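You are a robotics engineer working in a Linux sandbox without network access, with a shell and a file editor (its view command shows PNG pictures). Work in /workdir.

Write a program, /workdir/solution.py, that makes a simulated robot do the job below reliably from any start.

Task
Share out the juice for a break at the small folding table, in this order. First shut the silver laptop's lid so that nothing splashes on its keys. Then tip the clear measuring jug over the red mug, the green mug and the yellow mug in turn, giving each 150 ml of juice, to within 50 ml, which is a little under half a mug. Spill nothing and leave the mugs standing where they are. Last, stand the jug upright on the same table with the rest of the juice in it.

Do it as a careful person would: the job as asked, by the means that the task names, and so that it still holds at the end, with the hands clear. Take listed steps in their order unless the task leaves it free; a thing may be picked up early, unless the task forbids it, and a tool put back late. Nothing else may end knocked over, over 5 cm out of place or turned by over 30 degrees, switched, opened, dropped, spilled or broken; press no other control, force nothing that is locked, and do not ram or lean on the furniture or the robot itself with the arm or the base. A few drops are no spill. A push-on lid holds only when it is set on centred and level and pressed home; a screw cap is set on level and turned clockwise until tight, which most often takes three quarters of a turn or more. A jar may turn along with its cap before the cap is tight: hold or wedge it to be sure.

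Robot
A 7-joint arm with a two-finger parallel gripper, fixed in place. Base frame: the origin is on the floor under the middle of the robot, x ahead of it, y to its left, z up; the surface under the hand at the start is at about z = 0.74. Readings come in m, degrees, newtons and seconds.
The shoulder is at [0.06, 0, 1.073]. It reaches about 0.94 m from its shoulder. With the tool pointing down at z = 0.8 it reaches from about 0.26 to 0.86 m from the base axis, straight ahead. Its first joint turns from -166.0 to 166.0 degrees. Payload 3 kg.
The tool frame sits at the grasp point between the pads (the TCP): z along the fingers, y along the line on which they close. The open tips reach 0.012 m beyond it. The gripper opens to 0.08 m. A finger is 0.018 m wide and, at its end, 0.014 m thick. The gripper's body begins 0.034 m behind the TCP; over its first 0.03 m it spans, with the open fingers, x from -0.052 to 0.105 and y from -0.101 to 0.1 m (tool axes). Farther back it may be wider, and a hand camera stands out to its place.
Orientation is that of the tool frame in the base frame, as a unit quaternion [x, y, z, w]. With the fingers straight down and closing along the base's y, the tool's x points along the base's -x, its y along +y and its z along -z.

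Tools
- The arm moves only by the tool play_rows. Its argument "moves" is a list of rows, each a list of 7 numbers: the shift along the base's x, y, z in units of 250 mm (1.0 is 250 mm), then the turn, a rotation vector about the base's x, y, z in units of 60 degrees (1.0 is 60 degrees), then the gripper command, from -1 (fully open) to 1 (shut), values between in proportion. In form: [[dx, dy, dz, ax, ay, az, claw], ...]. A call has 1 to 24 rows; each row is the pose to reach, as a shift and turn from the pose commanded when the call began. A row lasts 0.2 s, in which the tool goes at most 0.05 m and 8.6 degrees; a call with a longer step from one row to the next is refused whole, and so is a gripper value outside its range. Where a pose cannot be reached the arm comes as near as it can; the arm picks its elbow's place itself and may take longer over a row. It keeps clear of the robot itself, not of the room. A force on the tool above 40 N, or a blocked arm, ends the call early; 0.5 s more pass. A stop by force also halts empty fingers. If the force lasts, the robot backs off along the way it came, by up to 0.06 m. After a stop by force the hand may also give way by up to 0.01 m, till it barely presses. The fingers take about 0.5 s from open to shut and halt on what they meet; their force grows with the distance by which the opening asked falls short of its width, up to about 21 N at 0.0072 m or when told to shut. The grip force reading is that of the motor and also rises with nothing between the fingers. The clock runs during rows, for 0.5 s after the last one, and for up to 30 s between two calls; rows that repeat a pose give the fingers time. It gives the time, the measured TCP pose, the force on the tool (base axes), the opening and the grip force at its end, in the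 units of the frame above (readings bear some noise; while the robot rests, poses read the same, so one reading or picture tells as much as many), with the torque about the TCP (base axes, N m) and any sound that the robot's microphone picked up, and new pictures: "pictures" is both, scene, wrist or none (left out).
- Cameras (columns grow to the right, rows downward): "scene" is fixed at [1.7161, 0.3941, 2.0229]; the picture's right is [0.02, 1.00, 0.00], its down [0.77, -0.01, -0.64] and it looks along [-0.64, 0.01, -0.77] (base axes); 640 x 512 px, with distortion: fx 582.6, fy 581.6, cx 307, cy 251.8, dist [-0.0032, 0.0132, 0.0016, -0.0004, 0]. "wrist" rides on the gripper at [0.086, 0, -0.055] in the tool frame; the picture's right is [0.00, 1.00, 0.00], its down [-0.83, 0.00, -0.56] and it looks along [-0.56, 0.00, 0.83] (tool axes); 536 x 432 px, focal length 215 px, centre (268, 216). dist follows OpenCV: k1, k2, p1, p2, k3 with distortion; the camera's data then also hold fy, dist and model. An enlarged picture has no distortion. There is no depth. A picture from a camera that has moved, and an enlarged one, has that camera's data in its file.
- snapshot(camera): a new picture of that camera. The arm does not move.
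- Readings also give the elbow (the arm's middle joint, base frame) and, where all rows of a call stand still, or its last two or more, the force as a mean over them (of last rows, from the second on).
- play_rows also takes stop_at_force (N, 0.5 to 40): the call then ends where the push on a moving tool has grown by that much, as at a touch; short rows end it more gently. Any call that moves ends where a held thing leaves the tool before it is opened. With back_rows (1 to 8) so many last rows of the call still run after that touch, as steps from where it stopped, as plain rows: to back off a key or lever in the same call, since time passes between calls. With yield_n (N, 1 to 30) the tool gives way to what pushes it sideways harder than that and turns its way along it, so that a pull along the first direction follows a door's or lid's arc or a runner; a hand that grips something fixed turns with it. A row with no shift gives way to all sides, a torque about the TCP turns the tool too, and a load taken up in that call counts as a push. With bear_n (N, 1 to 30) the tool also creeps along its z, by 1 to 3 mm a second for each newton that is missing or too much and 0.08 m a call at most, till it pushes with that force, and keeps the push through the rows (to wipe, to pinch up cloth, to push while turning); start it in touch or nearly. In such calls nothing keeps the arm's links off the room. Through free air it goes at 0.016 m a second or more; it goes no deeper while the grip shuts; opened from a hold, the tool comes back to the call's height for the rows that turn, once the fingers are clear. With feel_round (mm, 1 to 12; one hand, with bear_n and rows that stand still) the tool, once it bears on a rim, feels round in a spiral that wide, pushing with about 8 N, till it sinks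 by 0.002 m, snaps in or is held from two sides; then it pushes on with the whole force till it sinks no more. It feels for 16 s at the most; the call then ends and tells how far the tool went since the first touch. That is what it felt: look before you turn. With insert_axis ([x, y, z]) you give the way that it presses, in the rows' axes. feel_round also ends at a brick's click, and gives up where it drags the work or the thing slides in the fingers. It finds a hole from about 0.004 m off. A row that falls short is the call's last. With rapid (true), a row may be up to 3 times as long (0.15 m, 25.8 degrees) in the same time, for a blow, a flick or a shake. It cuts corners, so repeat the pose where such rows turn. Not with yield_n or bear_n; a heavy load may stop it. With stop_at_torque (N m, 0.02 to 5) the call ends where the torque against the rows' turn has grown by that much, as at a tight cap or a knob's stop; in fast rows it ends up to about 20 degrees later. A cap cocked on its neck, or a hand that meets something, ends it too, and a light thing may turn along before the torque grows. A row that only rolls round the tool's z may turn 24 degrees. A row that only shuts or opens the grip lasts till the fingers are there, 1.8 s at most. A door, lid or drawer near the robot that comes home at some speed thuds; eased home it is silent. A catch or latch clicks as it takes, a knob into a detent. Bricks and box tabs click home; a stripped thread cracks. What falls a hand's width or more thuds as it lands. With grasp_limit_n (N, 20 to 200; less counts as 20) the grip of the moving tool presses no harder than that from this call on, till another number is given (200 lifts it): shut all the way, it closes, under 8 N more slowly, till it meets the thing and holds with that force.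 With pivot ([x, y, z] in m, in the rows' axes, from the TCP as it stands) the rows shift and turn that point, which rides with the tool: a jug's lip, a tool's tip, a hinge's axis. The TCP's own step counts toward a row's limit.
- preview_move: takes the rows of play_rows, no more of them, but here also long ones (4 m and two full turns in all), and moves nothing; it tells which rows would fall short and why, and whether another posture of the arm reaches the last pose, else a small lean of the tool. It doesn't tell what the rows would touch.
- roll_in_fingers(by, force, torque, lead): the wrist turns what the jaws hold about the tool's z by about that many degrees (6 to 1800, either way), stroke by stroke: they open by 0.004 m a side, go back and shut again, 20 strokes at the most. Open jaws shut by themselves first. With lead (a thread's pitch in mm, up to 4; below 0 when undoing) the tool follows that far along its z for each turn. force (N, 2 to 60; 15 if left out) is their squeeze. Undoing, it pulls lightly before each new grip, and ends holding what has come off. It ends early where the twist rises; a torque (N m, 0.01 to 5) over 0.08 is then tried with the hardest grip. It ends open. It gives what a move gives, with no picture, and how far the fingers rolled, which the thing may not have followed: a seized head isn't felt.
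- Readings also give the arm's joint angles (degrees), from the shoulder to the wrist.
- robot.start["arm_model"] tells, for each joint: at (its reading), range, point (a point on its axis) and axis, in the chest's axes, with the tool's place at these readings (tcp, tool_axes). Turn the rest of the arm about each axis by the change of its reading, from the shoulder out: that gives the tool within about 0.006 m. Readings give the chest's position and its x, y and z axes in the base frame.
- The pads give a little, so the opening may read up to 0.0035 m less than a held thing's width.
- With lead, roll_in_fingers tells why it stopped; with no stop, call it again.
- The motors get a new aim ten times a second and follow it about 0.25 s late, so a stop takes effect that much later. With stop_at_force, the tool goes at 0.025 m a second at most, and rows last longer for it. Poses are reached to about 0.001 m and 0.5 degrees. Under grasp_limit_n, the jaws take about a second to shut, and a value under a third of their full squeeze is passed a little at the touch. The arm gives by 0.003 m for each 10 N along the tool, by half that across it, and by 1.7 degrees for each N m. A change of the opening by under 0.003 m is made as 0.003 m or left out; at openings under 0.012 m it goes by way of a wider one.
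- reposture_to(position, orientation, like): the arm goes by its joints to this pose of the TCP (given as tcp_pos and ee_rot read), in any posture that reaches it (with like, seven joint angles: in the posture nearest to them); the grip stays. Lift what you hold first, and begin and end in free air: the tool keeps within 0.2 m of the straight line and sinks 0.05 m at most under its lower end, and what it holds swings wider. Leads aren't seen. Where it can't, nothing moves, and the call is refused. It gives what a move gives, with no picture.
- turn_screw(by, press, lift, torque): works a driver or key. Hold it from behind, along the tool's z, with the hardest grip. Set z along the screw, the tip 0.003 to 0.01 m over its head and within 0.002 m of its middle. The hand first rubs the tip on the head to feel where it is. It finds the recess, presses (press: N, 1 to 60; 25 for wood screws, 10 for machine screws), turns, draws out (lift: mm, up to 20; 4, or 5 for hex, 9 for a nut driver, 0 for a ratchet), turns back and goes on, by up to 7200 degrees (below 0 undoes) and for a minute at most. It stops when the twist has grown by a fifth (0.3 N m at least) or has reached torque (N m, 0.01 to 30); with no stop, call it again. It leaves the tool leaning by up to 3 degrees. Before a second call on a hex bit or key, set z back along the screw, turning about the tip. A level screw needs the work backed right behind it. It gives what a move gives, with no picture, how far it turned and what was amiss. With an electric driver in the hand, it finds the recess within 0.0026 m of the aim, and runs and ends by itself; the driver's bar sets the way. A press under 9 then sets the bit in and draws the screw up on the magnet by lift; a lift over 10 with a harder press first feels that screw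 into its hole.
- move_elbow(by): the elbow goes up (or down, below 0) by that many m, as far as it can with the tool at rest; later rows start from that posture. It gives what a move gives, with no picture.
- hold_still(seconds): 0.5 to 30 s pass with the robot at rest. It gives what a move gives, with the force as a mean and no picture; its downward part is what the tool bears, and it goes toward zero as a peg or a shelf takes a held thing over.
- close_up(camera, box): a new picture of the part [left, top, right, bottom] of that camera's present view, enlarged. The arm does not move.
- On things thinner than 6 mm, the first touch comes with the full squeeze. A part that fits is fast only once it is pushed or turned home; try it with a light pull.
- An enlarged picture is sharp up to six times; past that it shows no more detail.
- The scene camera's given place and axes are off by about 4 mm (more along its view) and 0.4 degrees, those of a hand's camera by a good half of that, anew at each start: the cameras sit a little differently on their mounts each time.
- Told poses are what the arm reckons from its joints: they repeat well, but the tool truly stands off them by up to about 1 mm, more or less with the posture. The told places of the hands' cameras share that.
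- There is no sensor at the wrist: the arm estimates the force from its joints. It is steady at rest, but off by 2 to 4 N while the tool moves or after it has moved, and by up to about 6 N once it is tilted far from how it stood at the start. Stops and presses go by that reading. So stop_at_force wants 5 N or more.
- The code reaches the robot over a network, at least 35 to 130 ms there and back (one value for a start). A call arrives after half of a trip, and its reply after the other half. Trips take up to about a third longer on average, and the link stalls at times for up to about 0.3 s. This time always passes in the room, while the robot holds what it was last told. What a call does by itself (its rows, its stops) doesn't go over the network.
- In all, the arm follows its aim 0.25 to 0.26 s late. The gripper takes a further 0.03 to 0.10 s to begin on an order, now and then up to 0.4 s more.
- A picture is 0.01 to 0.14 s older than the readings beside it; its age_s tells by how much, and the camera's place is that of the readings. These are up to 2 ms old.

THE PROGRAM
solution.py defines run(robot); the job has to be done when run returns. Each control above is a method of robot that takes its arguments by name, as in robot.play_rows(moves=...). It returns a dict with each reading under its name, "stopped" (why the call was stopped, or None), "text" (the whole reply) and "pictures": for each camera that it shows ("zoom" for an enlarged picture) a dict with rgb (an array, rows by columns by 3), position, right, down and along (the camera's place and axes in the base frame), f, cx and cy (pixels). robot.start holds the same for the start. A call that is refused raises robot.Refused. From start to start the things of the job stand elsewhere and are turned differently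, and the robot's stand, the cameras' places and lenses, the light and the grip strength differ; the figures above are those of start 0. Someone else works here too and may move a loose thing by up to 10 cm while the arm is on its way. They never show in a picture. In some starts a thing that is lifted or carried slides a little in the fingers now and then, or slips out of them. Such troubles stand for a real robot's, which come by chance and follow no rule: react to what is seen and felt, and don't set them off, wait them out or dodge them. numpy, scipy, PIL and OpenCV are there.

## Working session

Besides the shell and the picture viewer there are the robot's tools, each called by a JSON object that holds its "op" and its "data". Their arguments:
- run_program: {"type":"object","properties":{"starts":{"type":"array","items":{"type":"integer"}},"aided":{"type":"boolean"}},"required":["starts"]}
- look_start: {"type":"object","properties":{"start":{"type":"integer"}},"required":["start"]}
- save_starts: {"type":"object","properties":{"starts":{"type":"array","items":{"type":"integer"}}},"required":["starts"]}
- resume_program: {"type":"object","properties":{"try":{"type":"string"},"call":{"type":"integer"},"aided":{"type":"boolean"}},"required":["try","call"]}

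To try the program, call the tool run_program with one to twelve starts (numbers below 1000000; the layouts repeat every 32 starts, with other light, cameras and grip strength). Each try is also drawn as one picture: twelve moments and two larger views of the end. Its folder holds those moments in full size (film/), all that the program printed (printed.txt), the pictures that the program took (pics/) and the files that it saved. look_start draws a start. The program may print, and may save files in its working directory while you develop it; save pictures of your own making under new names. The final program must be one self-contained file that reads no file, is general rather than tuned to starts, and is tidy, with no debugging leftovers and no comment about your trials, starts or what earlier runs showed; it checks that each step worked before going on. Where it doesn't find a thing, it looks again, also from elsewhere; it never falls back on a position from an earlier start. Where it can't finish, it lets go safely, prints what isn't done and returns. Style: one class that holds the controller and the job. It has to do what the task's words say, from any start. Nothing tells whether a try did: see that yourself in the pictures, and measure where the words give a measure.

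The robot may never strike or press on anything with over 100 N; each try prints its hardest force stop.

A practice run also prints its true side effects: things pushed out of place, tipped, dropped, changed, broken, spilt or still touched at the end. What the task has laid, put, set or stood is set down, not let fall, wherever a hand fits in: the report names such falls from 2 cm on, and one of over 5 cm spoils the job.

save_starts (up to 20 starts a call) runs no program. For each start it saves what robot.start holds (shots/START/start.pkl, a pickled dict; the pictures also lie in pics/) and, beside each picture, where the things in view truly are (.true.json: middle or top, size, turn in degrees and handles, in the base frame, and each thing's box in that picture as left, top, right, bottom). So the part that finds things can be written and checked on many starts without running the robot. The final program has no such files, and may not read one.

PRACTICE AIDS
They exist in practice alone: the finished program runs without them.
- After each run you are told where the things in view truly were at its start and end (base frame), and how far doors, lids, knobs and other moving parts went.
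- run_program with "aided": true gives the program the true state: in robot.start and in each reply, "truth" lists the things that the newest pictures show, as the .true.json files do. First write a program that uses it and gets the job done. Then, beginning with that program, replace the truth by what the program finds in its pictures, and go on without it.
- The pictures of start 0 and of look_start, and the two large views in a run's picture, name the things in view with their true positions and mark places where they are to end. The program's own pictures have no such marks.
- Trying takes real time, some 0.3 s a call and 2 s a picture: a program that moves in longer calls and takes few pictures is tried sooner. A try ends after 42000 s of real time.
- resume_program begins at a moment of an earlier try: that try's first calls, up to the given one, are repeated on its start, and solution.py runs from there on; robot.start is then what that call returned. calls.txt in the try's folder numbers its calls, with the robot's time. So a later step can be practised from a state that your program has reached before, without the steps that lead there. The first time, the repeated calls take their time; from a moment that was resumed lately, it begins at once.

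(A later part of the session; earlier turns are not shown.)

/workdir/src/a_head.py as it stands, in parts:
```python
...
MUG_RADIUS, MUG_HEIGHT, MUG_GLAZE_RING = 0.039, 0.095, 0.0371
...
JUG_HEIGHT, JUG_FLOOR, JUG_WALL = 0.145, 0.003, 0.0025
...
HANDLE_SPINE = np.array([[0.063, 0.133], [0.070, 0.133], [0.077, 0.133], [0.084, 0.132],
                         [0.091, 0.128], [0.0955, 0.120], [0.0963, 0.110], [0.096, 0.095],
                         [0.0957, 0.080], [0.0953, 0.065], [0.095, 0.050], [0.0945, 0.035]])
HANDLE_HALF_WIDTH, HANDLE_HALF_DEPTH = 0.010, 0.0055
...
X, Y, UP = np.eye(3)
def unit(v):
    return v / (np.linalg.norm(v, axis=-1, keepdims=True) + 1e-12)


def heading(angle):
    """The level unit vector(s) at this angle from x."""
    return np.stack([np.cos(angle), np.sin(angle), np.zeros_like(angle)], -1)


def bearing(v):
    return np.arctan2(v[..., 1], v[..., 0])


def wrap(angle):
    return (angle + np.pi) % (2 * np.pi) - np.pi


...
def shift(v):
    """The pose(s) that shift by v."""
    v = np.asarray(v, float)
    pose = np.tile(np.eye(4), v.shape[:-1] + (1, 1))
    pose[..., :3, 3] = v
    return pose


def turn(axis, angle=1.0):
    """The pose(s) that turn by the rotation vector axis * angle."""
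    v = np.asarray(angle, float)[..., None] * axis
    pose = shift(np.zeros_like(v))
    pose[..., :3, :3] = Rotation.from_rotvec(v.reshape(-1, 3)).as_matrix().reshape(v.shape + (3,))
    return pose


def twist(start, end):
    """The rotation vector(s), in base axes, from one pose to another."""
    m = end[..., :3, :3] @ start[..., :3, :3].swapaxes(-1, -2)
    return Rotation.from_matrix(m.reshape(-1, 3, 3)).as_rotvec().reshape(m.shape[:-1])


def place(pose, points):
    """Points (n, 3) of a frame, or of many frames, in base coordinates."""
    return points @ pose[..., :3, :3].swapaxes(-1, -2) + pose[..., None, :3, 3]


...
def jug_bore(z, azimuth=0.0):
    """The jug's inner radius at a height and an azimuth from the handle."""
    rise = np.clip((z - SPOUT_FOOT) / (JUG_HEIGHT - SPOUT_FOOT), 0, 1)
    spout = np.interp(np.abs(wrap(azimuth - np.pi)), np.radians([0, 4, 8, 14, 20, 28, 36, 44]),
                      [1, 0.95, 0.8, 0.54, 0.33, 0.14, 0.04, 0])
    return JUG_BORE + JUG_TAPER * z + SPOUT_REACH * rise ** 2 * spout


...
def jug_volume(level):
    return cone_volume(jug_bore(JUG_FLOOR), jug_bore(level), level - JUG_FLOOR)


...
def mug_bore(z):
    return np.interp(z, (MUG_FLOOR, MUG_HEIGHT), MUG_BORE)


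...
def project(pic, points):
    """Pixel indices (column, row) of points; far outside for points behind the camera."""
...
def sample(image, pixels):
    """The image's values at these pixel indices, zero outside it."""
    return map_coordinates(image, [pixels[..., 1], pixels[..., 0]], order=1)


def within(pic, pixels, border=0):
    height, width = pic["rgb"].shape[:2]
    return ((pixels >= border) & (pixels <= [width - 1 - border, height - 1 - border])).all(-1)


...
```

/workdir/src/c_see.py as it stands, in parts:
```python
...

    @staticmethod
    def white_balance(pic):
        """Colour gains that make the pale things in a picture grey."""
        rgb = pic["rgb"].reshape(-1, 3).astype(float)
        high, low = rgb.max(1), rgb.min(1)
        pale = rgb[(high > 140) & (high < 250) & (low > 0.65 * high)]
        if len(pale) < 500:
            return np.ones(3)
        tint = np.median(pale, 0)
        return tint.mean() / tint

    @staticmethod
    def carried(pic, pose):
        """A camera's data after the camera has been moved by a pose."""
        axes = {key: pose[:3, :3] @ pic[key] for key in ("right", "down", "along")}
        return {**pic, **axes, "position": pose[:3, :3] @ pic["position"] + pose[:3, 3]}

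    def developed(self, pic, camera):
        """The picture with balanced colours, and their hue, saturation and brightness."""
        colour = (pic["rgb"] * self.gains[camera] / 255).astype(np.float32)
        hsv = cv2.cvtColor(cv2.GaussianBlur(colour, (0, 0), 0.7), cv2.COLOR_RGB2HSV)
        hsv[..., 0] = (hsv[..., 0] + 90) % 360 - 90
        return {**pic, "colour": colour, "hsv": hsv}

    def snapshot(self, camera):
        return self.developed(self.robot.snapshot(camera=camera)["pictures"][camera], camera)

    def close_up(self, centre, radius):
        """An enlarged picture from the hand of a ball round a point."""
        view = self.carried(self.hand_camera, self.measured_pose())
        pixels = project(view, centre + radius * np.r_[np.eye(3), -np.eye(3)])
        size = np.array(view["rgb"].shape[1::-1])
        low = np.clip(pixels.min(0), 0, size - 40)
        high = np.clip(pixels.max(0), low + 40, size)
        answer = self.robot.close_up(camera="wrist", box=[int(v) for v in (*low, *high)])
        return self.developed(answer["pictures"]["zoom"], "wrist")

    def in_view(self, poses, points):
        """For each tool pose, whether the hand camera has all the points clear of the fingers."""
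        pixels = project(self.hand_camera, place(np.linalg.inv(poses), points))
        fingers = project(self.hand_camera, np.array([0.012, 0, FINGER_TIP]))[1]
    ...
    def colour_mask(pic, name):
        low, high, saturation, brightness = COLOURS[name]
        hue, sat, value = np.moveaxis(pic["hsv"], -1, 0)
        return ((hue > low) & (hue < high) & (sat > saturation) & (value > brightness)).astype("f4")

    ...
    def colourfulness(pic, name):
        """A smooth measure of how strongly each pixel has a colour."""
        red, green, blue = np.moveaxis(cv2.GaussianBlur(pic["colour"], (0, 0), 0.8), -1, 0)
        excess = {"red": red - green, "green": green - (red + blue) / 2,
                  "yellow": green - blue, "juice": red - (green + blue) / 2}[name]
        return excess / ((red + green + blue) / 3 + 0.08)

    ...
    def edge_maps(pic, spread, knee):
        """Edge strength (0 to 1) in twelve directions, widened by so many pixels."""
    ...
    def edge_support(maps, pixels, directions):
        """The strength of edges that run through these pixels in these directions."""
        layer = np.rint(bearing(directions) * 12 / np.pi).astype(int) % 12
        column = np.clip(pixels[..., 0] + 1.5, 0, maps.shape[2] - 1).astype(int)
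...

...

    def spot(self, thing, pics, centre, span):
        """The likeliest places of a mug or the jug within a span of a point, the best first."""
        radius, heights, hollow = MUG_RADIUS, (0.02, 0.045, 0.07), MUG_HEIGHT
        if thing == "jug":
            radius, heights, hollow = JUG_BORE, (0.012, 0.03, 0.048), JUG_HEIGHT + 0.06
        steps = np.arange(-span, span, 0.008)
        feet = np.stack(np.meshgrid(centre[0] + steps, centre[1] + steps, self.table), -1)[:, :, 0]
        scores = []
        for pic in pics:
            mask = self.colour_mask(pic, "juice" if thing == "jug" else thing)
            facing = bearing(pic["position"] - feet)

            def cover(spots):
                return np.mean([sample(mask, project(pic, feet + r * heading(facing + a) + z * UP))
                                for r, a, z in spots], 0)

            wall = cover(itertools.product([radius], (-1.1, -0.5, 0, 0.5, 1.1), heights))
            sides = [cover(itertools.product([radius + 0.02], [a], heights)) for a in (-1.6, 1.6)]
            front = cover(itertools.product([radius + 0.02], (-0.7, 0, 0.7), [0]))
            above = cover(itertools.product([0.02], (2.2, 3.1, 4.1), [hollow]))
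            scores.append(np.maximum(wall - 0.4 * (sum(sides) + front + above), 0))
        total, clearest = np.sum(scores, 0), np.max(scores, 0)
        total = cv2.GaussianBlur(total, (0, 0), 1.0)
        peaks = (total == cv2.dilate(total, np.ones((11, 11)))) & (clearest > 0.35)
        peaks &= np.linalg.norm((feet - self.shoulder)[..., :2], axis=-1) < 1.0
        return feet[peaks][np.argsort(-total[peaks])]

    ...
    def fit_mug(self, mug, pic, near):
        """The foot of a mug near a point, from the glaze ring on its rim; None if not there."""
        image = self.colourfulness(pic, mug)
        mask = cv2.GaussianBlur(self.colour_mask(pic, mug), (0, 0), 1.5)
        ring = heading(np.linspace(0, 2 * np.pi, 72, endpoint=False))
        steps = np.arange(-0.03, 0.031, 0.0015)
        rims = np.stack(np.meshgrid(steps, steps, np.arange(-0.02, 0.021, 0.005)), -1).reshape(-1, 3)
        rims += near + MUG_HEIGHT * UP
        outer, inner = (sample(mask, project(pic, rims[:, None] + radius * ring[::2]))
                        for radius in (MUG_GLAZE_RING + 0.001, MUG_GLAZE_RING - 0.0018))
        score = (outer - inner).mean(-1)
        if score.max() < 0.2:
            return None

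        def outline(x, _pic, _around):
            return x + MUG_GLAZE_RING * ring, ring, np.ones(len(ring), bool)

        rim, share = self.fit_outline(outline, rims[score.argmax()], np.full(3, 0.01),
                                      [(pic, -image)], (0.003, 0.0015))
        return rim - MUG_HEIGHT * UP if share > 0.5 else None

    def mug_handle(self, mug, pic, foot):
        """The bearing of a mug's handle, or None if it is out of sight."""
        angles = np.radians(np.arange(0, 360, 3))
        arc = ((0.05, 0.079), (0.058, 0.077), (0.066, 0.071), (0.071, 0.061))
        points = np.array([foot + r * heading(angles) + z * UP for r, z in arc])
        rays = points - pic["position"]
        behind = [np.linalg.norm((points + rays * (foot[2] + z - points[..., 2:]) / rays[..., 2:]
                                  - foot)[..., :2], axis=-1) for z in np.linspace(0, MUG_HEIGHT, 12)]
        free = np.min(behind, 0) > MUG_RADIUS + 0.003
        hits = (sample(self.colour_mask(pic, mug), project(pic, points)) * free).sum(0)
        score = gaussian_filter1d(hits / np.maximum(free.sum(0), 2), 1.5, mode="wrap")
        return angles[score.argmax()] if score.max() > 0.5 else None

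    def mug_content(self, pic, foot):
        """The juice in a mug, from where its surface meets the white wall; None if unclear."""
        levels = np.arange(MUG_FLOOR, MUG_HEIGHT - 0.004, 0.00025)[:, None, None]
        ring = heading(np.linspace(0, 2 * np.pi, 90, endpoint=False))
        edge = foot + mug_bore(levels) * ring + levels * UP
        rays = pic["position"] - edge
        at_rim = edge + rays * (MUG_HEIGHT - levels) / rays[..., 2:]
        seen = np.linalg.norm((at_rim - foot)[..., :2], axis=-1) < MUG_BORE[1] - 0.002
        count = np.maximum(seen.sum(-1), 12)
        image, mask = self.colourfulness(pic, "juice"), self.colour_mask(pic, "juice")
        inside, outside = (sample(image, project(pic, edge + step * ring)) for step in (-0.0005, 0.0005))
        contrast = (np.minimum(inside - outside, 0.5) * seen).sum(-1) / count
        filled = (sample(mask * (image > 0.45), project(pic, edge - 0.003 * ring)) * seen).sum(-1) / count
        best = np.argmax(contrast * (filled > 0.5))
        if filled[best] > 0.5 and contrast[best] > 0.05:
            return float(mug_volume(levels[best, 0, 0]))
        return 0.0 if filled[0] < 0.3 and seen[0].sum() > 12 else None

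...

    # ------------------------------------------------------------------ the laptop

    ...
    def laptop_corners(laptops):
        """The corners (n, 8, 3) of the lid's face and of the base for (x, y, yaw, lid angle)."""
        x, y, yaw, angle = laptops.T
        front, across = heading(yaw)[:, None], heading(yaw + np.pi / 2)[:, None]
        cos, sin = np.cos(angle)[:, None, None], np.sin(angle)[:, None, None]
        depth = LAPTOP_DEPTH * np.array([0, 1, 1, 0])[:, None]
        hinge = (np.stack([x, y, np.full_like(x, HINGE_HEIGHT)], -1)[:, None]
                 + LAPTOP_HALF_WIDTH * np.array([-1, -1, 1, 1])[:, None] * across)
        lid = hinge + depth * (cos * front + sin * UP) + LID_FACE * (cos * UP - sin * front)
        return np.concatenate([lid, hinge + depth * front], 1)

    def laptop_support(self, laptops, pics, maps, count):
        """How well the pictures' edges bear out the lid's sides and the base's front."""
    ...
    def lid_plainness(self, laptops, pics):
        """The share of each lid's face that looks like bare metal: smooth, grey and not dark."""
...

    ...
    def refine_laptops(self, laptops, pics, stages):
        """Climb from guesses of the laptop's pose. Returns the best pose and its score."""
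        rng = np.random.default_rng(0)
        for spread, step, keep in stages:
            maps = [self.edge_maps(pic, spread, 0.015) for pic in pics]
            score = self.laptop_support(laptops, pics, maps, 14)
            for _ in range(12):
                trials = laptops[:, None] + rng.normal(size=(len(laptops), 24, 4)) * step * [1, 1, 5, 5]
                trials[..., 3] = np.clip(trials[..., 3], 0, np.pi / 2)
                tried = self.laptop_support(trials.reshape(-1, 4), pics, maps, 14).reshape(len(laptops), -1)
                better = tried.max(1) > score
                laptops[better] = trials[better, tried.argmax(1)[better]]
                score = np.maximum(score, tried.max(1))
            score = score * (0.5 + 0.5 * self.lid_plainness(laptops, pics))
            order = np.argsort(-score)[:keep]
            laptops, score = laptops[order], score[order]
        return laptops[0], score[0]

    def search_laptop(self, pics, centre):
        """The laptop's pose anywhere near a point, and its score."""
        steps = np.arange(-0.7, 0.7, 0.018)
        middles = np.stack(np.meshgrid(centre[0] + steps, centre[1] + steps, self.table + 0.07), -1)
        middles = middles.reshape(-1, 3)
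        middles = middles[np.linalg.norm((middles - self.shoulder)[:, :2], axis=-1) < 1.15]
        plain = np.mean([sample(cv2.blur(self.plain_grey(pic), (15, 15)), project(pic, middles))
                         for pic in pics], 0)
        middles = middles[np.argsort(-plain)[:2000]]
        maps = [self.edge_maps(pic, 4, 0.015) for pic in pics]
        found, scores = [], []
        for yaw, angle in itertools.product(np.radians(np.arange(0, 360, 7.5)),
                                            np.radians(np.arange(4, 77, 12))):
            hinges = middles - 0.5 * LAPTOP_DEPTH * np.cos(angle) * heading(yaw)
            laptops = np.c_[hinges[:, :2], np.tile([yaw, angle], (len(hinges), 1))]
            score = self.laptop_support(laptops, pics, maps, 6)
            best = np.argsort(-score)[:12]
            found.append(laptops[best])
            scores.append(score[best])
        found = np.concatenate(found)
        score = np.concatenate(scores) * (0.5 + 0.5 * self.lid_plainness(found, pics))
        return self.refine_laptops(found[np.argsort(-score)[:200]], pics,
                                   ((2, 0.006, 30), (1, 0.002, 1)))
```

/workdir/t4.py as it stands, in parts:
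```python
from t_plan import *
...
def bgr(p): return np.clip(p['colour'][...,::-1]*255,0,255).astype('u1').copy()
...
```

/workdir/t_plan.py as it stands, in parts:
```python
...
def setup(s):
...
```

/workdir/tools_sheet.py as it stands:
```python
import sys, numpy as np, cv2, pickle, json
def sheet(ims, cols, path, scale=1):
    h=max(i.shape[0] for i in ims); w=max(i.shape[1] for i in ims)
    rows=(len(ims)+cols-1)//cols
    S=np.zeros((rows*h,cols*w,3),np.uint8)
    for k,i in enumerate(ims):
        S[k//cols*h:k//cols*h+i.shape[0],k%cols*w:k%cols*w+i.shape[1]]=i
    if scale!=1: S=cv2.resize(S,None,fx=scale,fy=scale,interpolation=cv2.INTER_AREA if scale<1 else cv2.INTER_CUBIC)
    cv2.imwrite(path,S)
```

View /workdir/v/a.png

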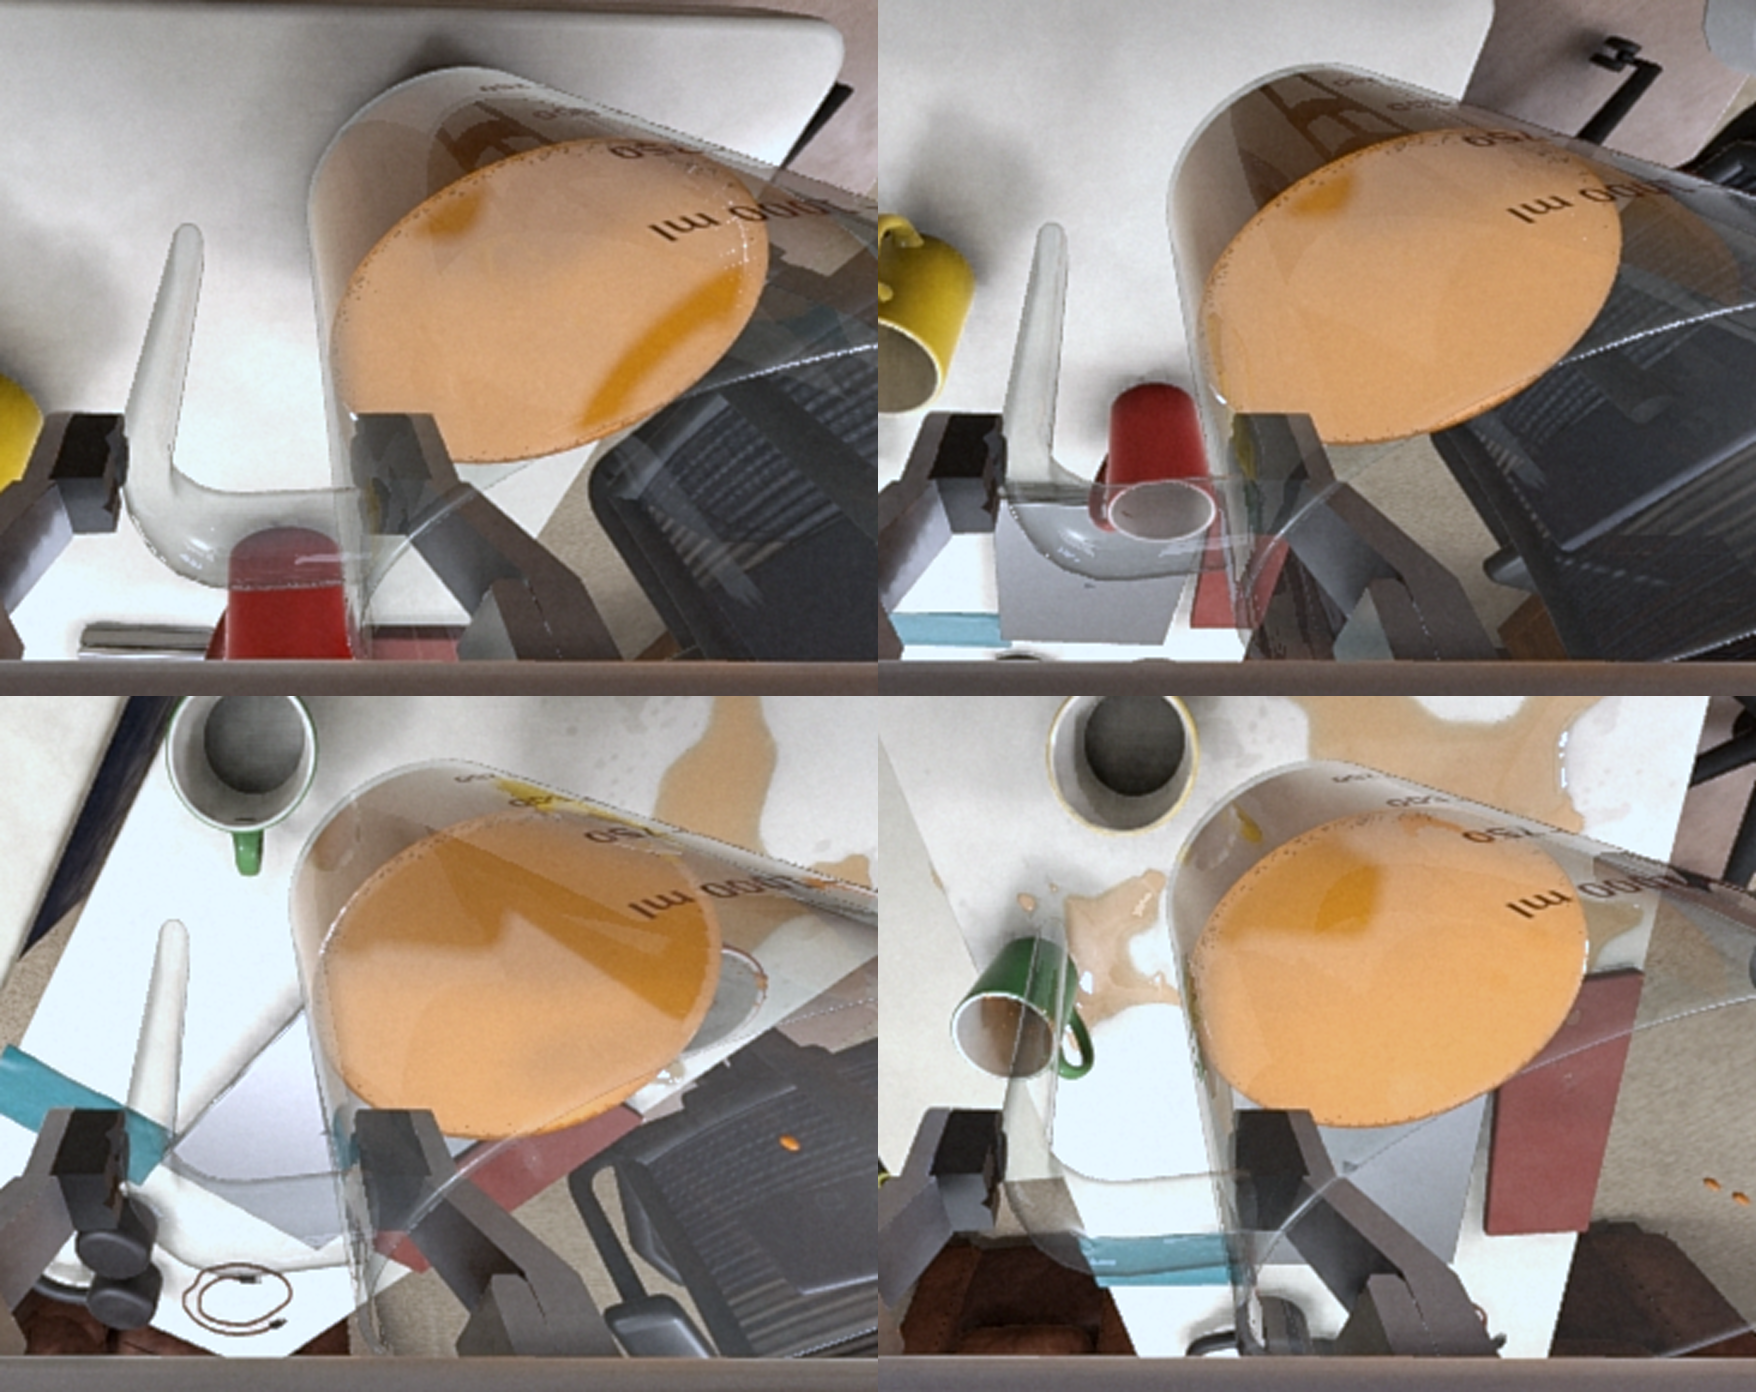

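```bash
cd /workdir; python - <<'EOF'
p='src/c_see.py'; s=open(p).read()

# ring fit
a=s.index('    @staticmethod\n    def fit_outline'); b=s.index('    def spot(')
s=s[:a]+'''    @staticmethod
    def fit_ring(ring, guess, slack, views, reaches):
        """Fit a level ring to the edge at which the views' images fall off outwards.

        ring(x) gives its points in the order of ROUND. Returns x and the share that was found.
        """
        guess = np.array(guess, float)
        best, share = guess, 0.0
        for reach in reaches:
            marks = []
            for pic, image in views:
                points = ring(best)
                pixels = project(pic, points)
                along = unit(np.roll(pixels, -1, 0) - np.roll(pixels, 1, 0))
                normals = along[:, ::-1] * [1, -1]
                normals *= (normals * (project(pic, points + 0.001 * ROUND) - pixels)).sum(-1)[:, None]
                steps = np.linspace(-reach, reach, 41)
                lines = pixels[:, None] + 1000 * steps[:, None] * normals[:, None]
                fall = -gaussian_filter1d(sample(image, lines), 1.0, axis=1, order=1, mode="nearest")
                edges = lines[np.arange(len(lines)), fall.argmax(1)]
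                sharp = fall.max(1) / (50 * reach) > 0.015
                marks.append((pic, edges, normals / (normals ** 2).sum(-1, keepdims=True),
                              sharp & within(pic, lines).all(1)))

            def misfit(x, marks=marks):
                """Distances in mm from the ring to the edges, and from the guess in slacks."""
                parts = [((project(pic, ring(x)) - edges) * normals).sum(-1)[used]
                         for pic, edges, normals, used in marks]
                return np.concatenate(parts + [(x - guess) / slack])

            fit = least_squares(misfit, best, x_scale=slack, loss="cauchy", f_scale=150 * reach, max_nfev=20)
            best = fit.x
            share = (np.abs(fit.fun[:-len(best)]) < 0.8).sum() / (len(ROUND) * len(views))
        return best, share

    @staticmethod
    def climb(score, guesses, steps, rounds=12):
        """Improve each of some guesses by random steps. Returns them and their scores, best first."""
        rng, guesses = np.random.default_rng(0), guesses.copy()
        scores = score(guesses)
        for _ in range(rounds):
            trials = guesses[:, None] + rng.normal(size=(len(guesses), 24, len(steps))) * steps
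            tried = score(trials.reshape(-1, len(steps))).reshape(len(guesses), -1)
            better = tried.max(1) > scores
            guesses[better] = trials[better, tried.argmax(1)[better]]
            scores = np.maximum(scores, tried.max(1))
        order = np.argsort(-scores)
        return guesses[order], scores[order]

'''+s[b:]

a=s.index('        ring = heading(np.linspace(0, 2 * np.pi, 72, endpoint=False))\n        steps = np.arange(-0.03'); b=s.index('    def mug_handle')
s=s[:a]+'''        steps = np.arange(-0.03, 0.031, 0.0015)
        rims = near + MUG_HEIGHT * UP + grid(steps, steps, np.arange(-0.02, 0.021, 0.005))
        outer, inner = (sample(mask, project(pic, rims[:, None] + radius * ROUND[::2]))
                        for radius in (MUG_GLAZE_RING + 0.001, MUG_GLAZE_RING - 0.0018))
        score = (outer - inner).mean(-1)
        if score.max() < 0.2:
            return None
        rim, share = self.fit_ring(lambda x: x + MUG_GLAZE_RING * ROUND, rims[score.argmax()],
                                   np.full(3, 0.01), [(pic, -image)], (0.003, 0.0015))
        return rim - MUG_HEIGHT * UP if share > 0.5 else None

'''+s[b:]

a=s.index('    @staticmethod\n    def juice_body'); b=s.index('    # ------------------------------------------------------------------ the laptop')
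s=s[:a]+'''    def juice_image(self, pic):
        """A picture in which the surface of the juice stands out from all round it."""
        mask = cv2.GaussianBlur(self.colour_mask(pic, "juice"), (0, 0), 1.0)
        return np.clip(self.colourfulness(pic, "juice"), 0, 0.7) * (0.5 + 0.5 * mask)

    def fit_surface(self, surface, candidates, slack, pics):
        """Fit the edge of the juice, starting from the best of some candidates; None if unseen.

        surface(x) gives the middle of the surface and its height over the jug's foot.
        """
        def ring(x, more=0.0):
            middle, level = surface(x)
            return middle[..., None, :] + (jug_bore(level)[..., None, None] + more) * ROUND

        views = [(pic, self.juice_image(pic)) for pic in pics]
        score = np.mean([np.clip(sample(image, project(pic, ring(candidates, -0.003)[:, ::3]))
                                 - sample(image, project(pic, ring(candidates, 0.003)[:, ::3])), -0.1, 0.2).mean(-1)
                         for pic, image in views], 0)
        if score.max() < 0.05:
            return None
        x, share = self.fit_ring(ring, candidates[score.argmax()], slack, views, (0.005, 0.002))
        return x if share > 0.5 else None

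    def fit_standing_jug(self, pics, near, level=None):
        """The foot of the jug near a point and the level of its juice; None if it is not there."""
        steps = np.arange(-0.032, 0.033, 0.004)
        levels = np.arange(0.008, 0.125, 0.006) if level is None else [level]
        x = self.fit_surface(lambda x: (x + self.table * UP, x[..., 2]),
                             grid(near[0] + steps, near[1] + steps, levels),
                             np.array([0.01, 0.01, 0.01 if level is None else 1e-4]), pics)
        return None if x is None else (np.r_[x[:2], self.table], x[2])

    def fit_level(self, pic, jug):
        """The level of the juice on the axis of a jug of known pose; None if it is not seen."""
        x = self.fit_surface(lambda x: (jug[:3, 3] + x[..., :1] * jug[:3, 2], x[..., 0]),
                             np.arange(0.008, 0.125, 0.002)[:, None], np.array([0.01]), [pic])
        return None if x is None else x[0]

    @staticmethod
    def jug_outline(jugs, pic):
        """Pixels and directions of the edges of rim, handle, wall and foot for poses of the jug."""
        eye = place(np.linalg.inv(jugs), pic["position"][None])

        def wall(z, azimuth):
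            return (jug_bore(z, azimuth) + JUG_WALL)[..., None] * heading(azimuth) + np.asarray(z)[..., None] * UP

        azimuth = np.pi + np.radians(np.r_[-170:-45:12.5, -42:43:3, 57.5:171:12.5]) + 0 * eye[..., 0]
        rim = wall(JUG_HEIGHT - 0.001, azimuth), wall(JUG_HEIGHT - 0.001, azimuth + 0.01)

        spine = np.insert(HANDLE_SPINE, 1, 0, axis=1)
        run = unit(np.gradient(spine, axis=0))
        deep, normal = np.cross(run, Y), unit(np.cross(run, spine - eye))
        a, b = HANDLE_HALF_WIDTH * normal[..., 1:2], HANDLE_HALF_DEPTH * (normal * deep).sum(-1, keepdims=True)
        offset = (HANDLE_HALF_WIDTH * a * Y + HANDLE_HALF_DEPTH * b * deep) / np.hypot(a, b)
        handle = [(spine + side * offset, spine + side * offset + 0.001 * run) for side in (1, -1)]

        graze = np.arccos(np.minimum((jug_bore(eye[..., 2]) + JUG_WALL) / np.hypot(eye[..., 0], eye[..., 1]), 1))
        z = np.linspace(0.01, 0.1, 7)
        sides = [(wall(z, azimuth), wall(z + 0.001, azimuth))
                 for azimuth in (bearing(eye) + graze, bearing(eye) - graze)]
        azimuth = bearing(eye) + graze * np.linspace(-0.9, 0.9, 10)
        foot = wall(0.002, azimuth), wall(0.002, azimuth + 0.01)

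        pixels, ahead = (project(pic, place(jugs, np.concatenate(parts, 1)))
                         for parts in zip(rim, *handle, *sides, foot))
        return pixels, ahead - pixels

    def jug_support(self, poses, pics, spread):
        """A function that tells how well the pictures' edges bear out the jug poses(x)."""
        maps = [self.edge_maps(pic, spread, 0.004) for pic in pics]

        def score(x):
            return np.mean([self.edge_support(edges, *self.jug_outline(poses(x), pic)).mean(-1)
                            for pic, edges in zip(pics, maps)], 0)
        return score

    def fit_jug_handle(self, pics, foot):
        """The jug's foot and the bearing of its handle, and that bearing's lead over others."""
        def poses(x):
            return shift(foot + x[:, :3]) @ turn(UP, x[:, 3])

        steps = (-0.0012, 0, 0.0012)
        x = grid(steps, steps, (-0.003, 0, 0.003), np.radians(np.arange(0, 360, 1.5)))
        score = self.jug_support(poses, pics, 2)(x)
        best = x[score.argmax()]
        lead = score.max() - score[np.abs(wrap(x[:, 3] - best[3])) > 0.35].max()
        x = self.climb(self.jug_support(poses, pics, 1), x[np.argsort(-score)[:8]],
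                       [0.0004, 0.0004, 0.0008, 0.006])[0][0]
        return foot + x[:3] * [1, 1, 0], x[3], lead

    def fit_held_jug(self, pic, jug, pivot):
        """The pose of a jug that may have turned and slid a little round a point, and its support."""
        def poses(x):
            return jug @ shift(pivot + x[:, 3:4] * Y + x[:, 4:] * UP) @ turn(x[:, :3]) @ shift(-pivot)

        x = grid(np.radians(np.arange(-12, 13, 3)), np.radians(np.arange(-6, 7, 2)), [0],
                 np.arange(-0.004, 0.0041, 0.002), np.arange(-0.015, 0.0061, 0.003))
        score = self.jug_support(poses, [pic], 4)
        x = self.climb(score, x[np.argsort(-score(x))[:30]], [0.012, 0.012, 0.006, 0.0007, 0.001], 6)[0]
        x = self.climb(self.jug_support(poses, [pic], 1), x[:12], [0.006, 0.006, 0.004, 0.0004, 0.0005])[0]
        x, support = self.climb(self.jug_support(poses, [pic], 0), x[:6], [0.002, 0.002, 0.002, 0.0002, 0.0002])
        return poses(x[:3].mean(0, keepdims=True))[0], support[0]

'''+s[b:]
s=s.replace('''        ring = heading(np.linspace(0, 2 * np.pi, 90, endpoint=False))
        edge = foot + mug_bore(levels) * ring + levels * UP''','''        edge = foot + mug_bore(levels) * ROUND + levels * UP''').replace('edge + step * ring','edge + step * ROUND').replace('edge - 0.003 * ring','edge - 0.003 * ROUND')
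a=s.index('        rng = np.random.default_rng(0)\n        for spread, step, keep'); b=s.index('    def search_laptop')
s=s[:a]+'''        for spread, step, keep in stages:
            maps = [self.edge_maps(pic, spread, 0.015) for pic in pics]
            laptops, score = self.climb(lambda x, maps=maps: self.laptop_support(x, pics, maps, 14),
                                        laptops, step * np.array([1, 1, 5, 5]))
            score *= 0.5 + 0.5 * self.lid_plainness(laptops, pics)
            order = np.argsort(-score)[:keep]
            laptops, score = laptops[order], score[order]
        return laptops[0], score[0]

'''+s[b:]
s=s.replace('''        x, y, yaw, angle = laptops.T
''','''        x, y, yaw, angle = laptops.T
        angle = np.abs(angle)
''')
s=s.replace('''        return laptops[0], score[0]

    def search_laptop''','''        return np.r_[laptops[0, :3], abs(laptops[0, 3])], score[0]

    def search_laptop''')
open(p,'w').write(s)
p='src/a_head.py'; s=open(p).read()
s=s.replace('''def bearing(v):''','''ROUND = heading(np.radians(np.arange(0, 360, 5)))


def grid(*axes):
    """All combinations of these values, one a row."""
    return np.stack(np.meshgrid(*axes), -1).reshape(-1, len(axes))


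def bearing(v):''')
open(p,'w').write(s)
EOF
cat > t5.py <<'EOF'
from t4 import *
J=setup(0); ims=[]; run='010_start0'
for ns in ((38,),(41,),(57,),(38,41),(64,67),(110,113),(121,124),(127,),(129,)):
    P=[pic(J,run,n) for n in ns]; t0=time.time(); f=J.fit_standing_jug(P,J.places['jug']+[.01,-.015,0])
    o=''
    if f and len(ns)>1:
        h=J.fit_jug_handle(P,f[0]); o=f'{((h[0]-J.places["jug"])*1e3).round(1)} {np.degrees(wrap(h[1]-J.handles["jug"])):.1f} lead {h[2]:.3f}'
    print(ns,f and ((f[0]-J.places['jug'])*1e3).round(1),f and (round(f[1],4),round(jug_volume(f[1]))),o,round(time.time()-t0,1))
jug=shift(J.places['jug'])@turn(UP,J.handles['jug'])
def tool(p):
    C=np.array([p['right'],p['down'],p['along']]).T; h=J.hand_camera; H=np.array([h['right'],h['down'],h['along']]).T
    T=np.eye(4); T[:3,:3]=Rotation.from_matrix(C@np.linalg.inv(H)).as_matrix(); T[:3,3]=p['position']-T[:3,:3]@h['position']; return T
hold=np.linalg.inv(tool(pic(J,run,132)))@jug
for n in (132,134,138,149,160):
    p=pic(J,run,n); T=tool(p); piv=np.linalg.inv(hold)[:3,3]; t0=time.time()
    j,s=J.fit_held_jug(p,T@hold,piv); d=np.linalg.inv(T@hold)@j; lv=J.fit_level(p,j)
    print(n,'rot',np.degrees(twist(np.eye(4),d)).round(2),'shift',((place(d,piv[None])[0]-piv)*1e3).round(1),round(s,3),lv and (round(lv,4),round(jug_volume(lv))),round(time.time()-t0,1))
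    im=cv2.resize(bgr(p),None,fx=2.4,fy=2.4,interpolation=cv2.INTER_CUBIC)
    for u,v in (J.jug_outline(j[None],p)[0][0]+.5)*2.4-.5: cv2.circle(im,(int(u),int(v)),2,(255,0,0),-1)
    ims.append(im[240:936,408:])
sheet(ims[:4],2,'v/a.png',.8)
EOF
python t5.py
```

```text
(38,) [2.1 0.4 0. ] (np.float64(0.0738), 573)  0.1
(41,) [1.6 1.9 0. ] (np.float64(0.0716), 554)  0.1
(57,) [0.1 1.2 0. ] (np.float64(0.0725), 562)  0.1
(38, 41) [2.2 0.5 0. ] (np.float64(0.0735), 571) [2.1 0.8 0. ] -1.3 lead 0.139 4.1
(64, 67) [2.3 0.6 0. ] (np.float64(0.0736), 572) [2.4 1.  0. ] 0.1 lead 0.165 4.0
(110, 113) [2.1 0.4 0. ] (np.float64(0.0742), 577) [2.1 0.8 0. ] 0.1 lead 0.178 4.0
(121, 124) [3.6 2.1 0. ] (np.float64(0.0751), 585) [4.1 2.6 0. ] -1.0 lead 0.157 3.7
(127,) [ 3.8 -1.2  0. ] (np.float64(0.0736), 572)  0.0
(129,) [ 3.4 -1.5  0. ] (np.float64(0.074), 575)  0.0
132 rot [-1.81 -0.35 -2.05] shift [ 0.   5.9 -7.5] 0.407 None 2.8
134 rot [-0.7  -3.15 -1.05] shift [ 0.   5.9 -8.2] 0.469 None 2.6
138 rot [-0.61 -3.26 -0.39] shift [-0.   6.8 -7.7] 0.47 None 2.7
149 rot [ 0.24 -3.05 -1.9 ] shift [-0.   4.4 -7.8] 0.471 None 2.8
160 rot [ 0.2  -3.2  -0.78] shift [ 0.   4.  -6.7] 0.468 None 2.8
```

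View /workdir/v/a.png

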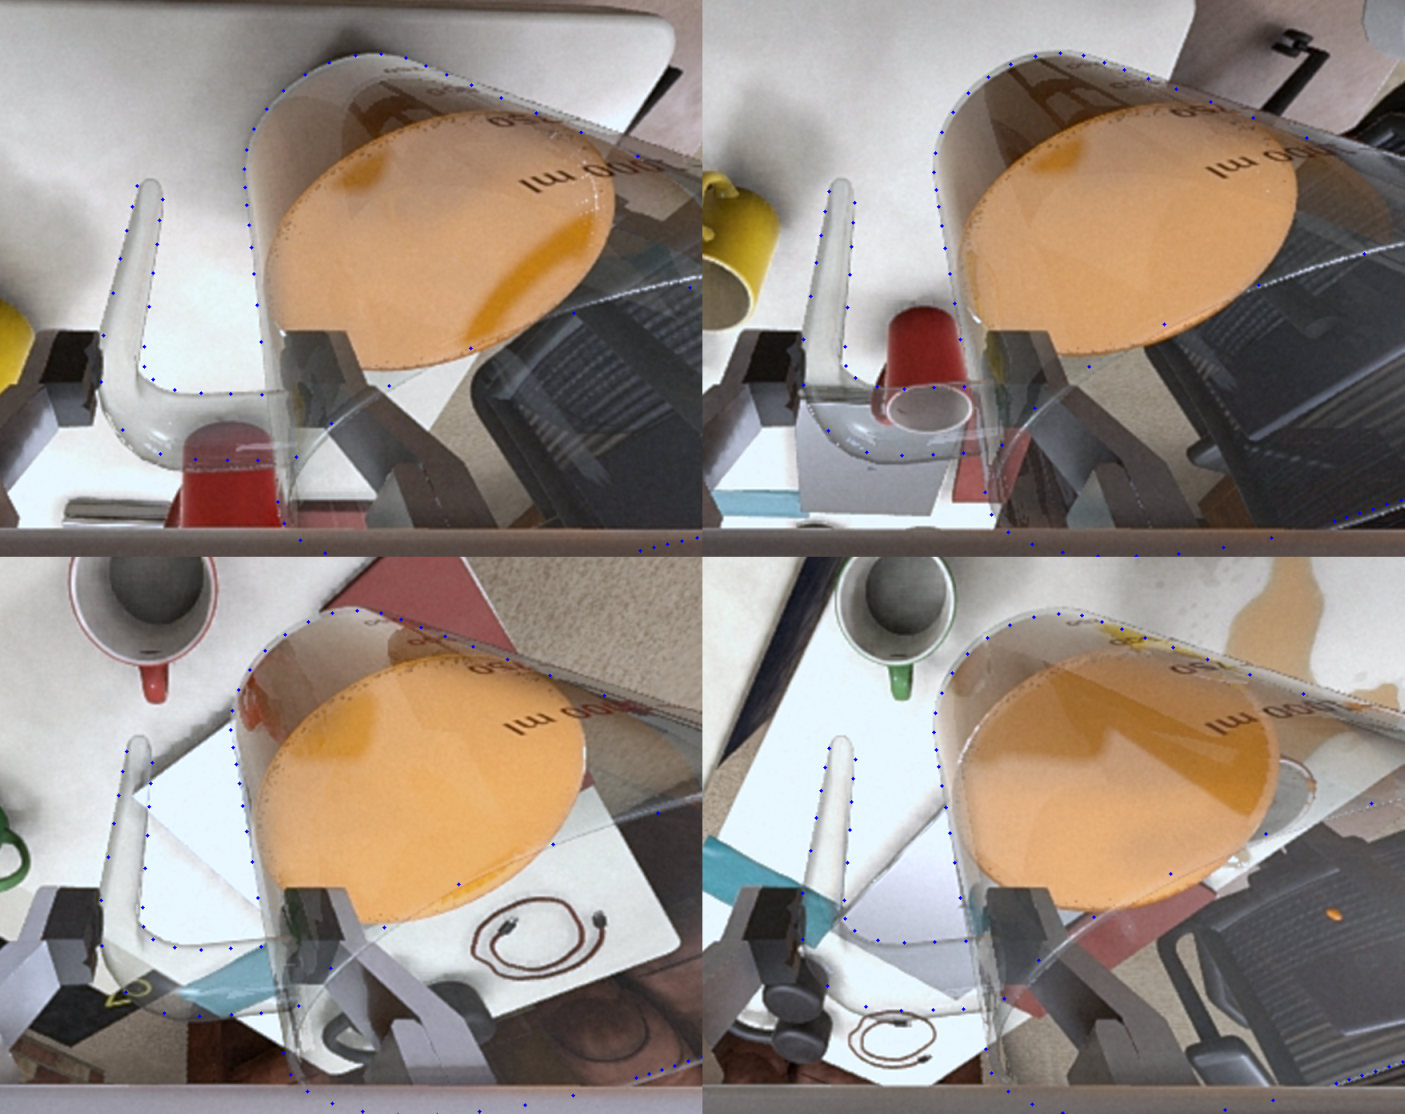

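```bash
cd /workdir; cat > t6.py <<'EOF'
from t4 import *
J=setup(0); ims=[]; run='010_start0'
jug=shift(J.places['jug'])@turn(UP,J.handles['jug'])
for n,box in ((38,(0,60)),(57,(130,130)),(129,(170,70)),(132,(170,100))):
    p=pic(J,run,n); k=2.2
    im=cv2.resize(bgr(p),None,fx=k,fy=k,interpolation=cv2.INTER_CUBIC)
    for u,v in (J.jug_outline(jug[None],p)[0][0]+.5)*k-.5: cv2.circle(im,(int(round(u)),int(round(v))),2,(255,0,0),-1)
    for u,v in (project(p,J.places['jug']+.0735*UP+jug_bore(.0735)*ROUND)+.5)*k-.5: cv2.circle(im,(int(round(u)),int(round(v))),2,(0,120,0),-1)
    x,y=int(box[0]*k),int(box[1]*k); ims.append(im[y:y+700,x:x+900])
sheet(ims,2,'v/a.png')
EOF
python t6.py; python -c "
import pickle;s=pickle.load(open('/workdir/shots/0/start.pkl','rb'));print({k:v for k,v in s['pictures']['wrist'].items() if k!='rgb'},s['tcp_pos'],s['ee_rot'])"
```

```text
{'position': array([0.2104, 0.3849, 1.199 ]), 'right': array([ 0.0019,  1.    , -0.0013]), 'down': array([ 0.8261, -0.0009,  0.5636]), 'along': array([ 0.5636, -0.0021, -0.8261]), 'f': 214.9, 'cx': 268.0, 'cy': 216.0, 'age_s': 0.048} [0.2955, 0.3845, 1.1445] [0.001, 1.0, -0.001, 0.0]
```

View /workdir/v/a.png

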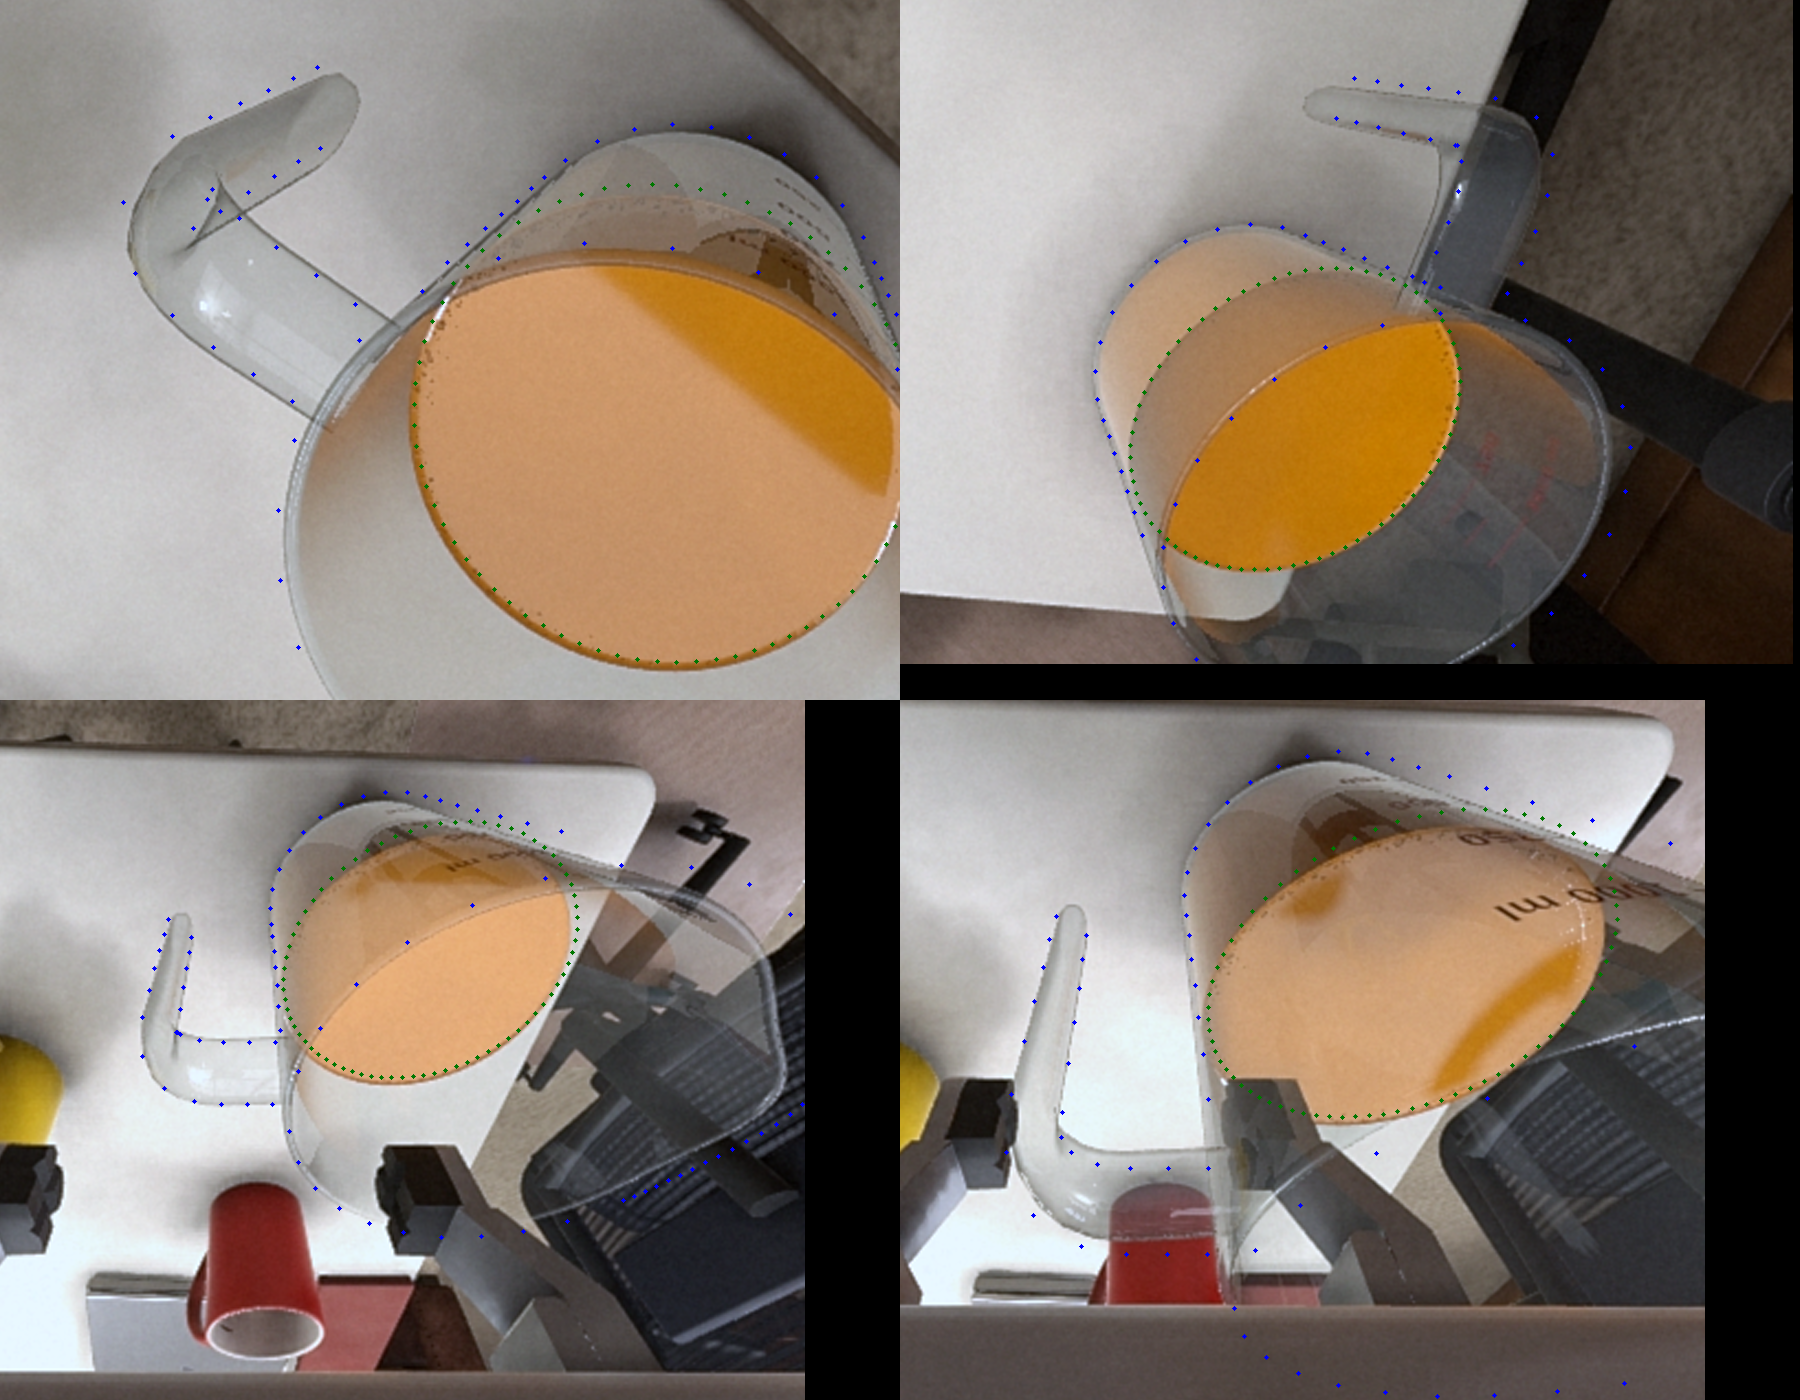

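```bash
cd /workdir; cat > t7.py <<'EOF'
from tools_sheet import *
ims=[cv2.imread(f'shots/{s}/pics/000_wrist.png') for s in range(32)]
ims=[pickle.load(open(f'shots/{s}/start.pkl','rb'))['pictures']['wrist'] for s in range(32)]
print([ (p['f'],p['cx'],p['cy'],p['rgb'].shape[:2]) for p in ims][:32])
sheet([cv2.resize(ims[s]['rgb'][240:400,50:490,::-1],None,fx=2,fy=2,interpolation=cv2.INTER_CUBIC) for s in (0,1,2,3,4,5,6,7)],2,'v/a.png')
EOF
python t7.py
```

```text
[(214.9, 268.0, 216.0, (432, 536)), (214.9, 268.0, 216.0, (432, 536)), (214.9, 268.0, 216.0, (432, 536)), (214.9, 268.0, 216.0, (432, 536)), (214.9, 268.0, 216.0, (432, 536)), (214.9, 268.0, 216.0, (432, 536)), (214.9, 268.0, 216.0, (432, 536)), (214.9, 268.0, 216.0, (432, 536)), (214.9, 268.0, 216.0, (432, 536)), (214.9, 268.0, 216.0, (432, 536)), (214.9, 268.0, 216.0, (432, 536)), (214.9, 268.0, 216.0, (432, 536)), (214.9, 268.0, 216.0, (432, 536)), (214.9, 268.0, 216.0, (432, 536)), (214.9, 268.0, 216.0, (432, 536)), (214.9, 268.0, 216.0, (432, 536)), (214.9, 268.0, 216.0, (432, 536)), (214.9, 268.0, 216.0, (432, 536)), (214.9, 268.0, 216.0, (432, 536)), (214.9, 268.0, 216.0, (432, 536)), (214.9, 268.0, 216.0, (432, 536)), (214.9, 268.0, 216.0, (432, 536)), (214.9, 268.0, 216.0, (432, 536)), (214.9, 268.0, 216.0, (432, 536)), (214.9, 268.0, 216.0, (432, 536)), (214.9, 268.0, 216.0, (432, 536)), (214.9, 268.0, 216.0, (432, 536)), (214.9, 268.0, 216.0, (432, 536)), (214.9, 268.0, 216.0, (432, 536)), (214.9, 268.0, 216.0, (432, 536)), (214.9, 268.0, 216.0, (432, 536)), (214.9, 268.0, 216.0, (432, 536))]
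```

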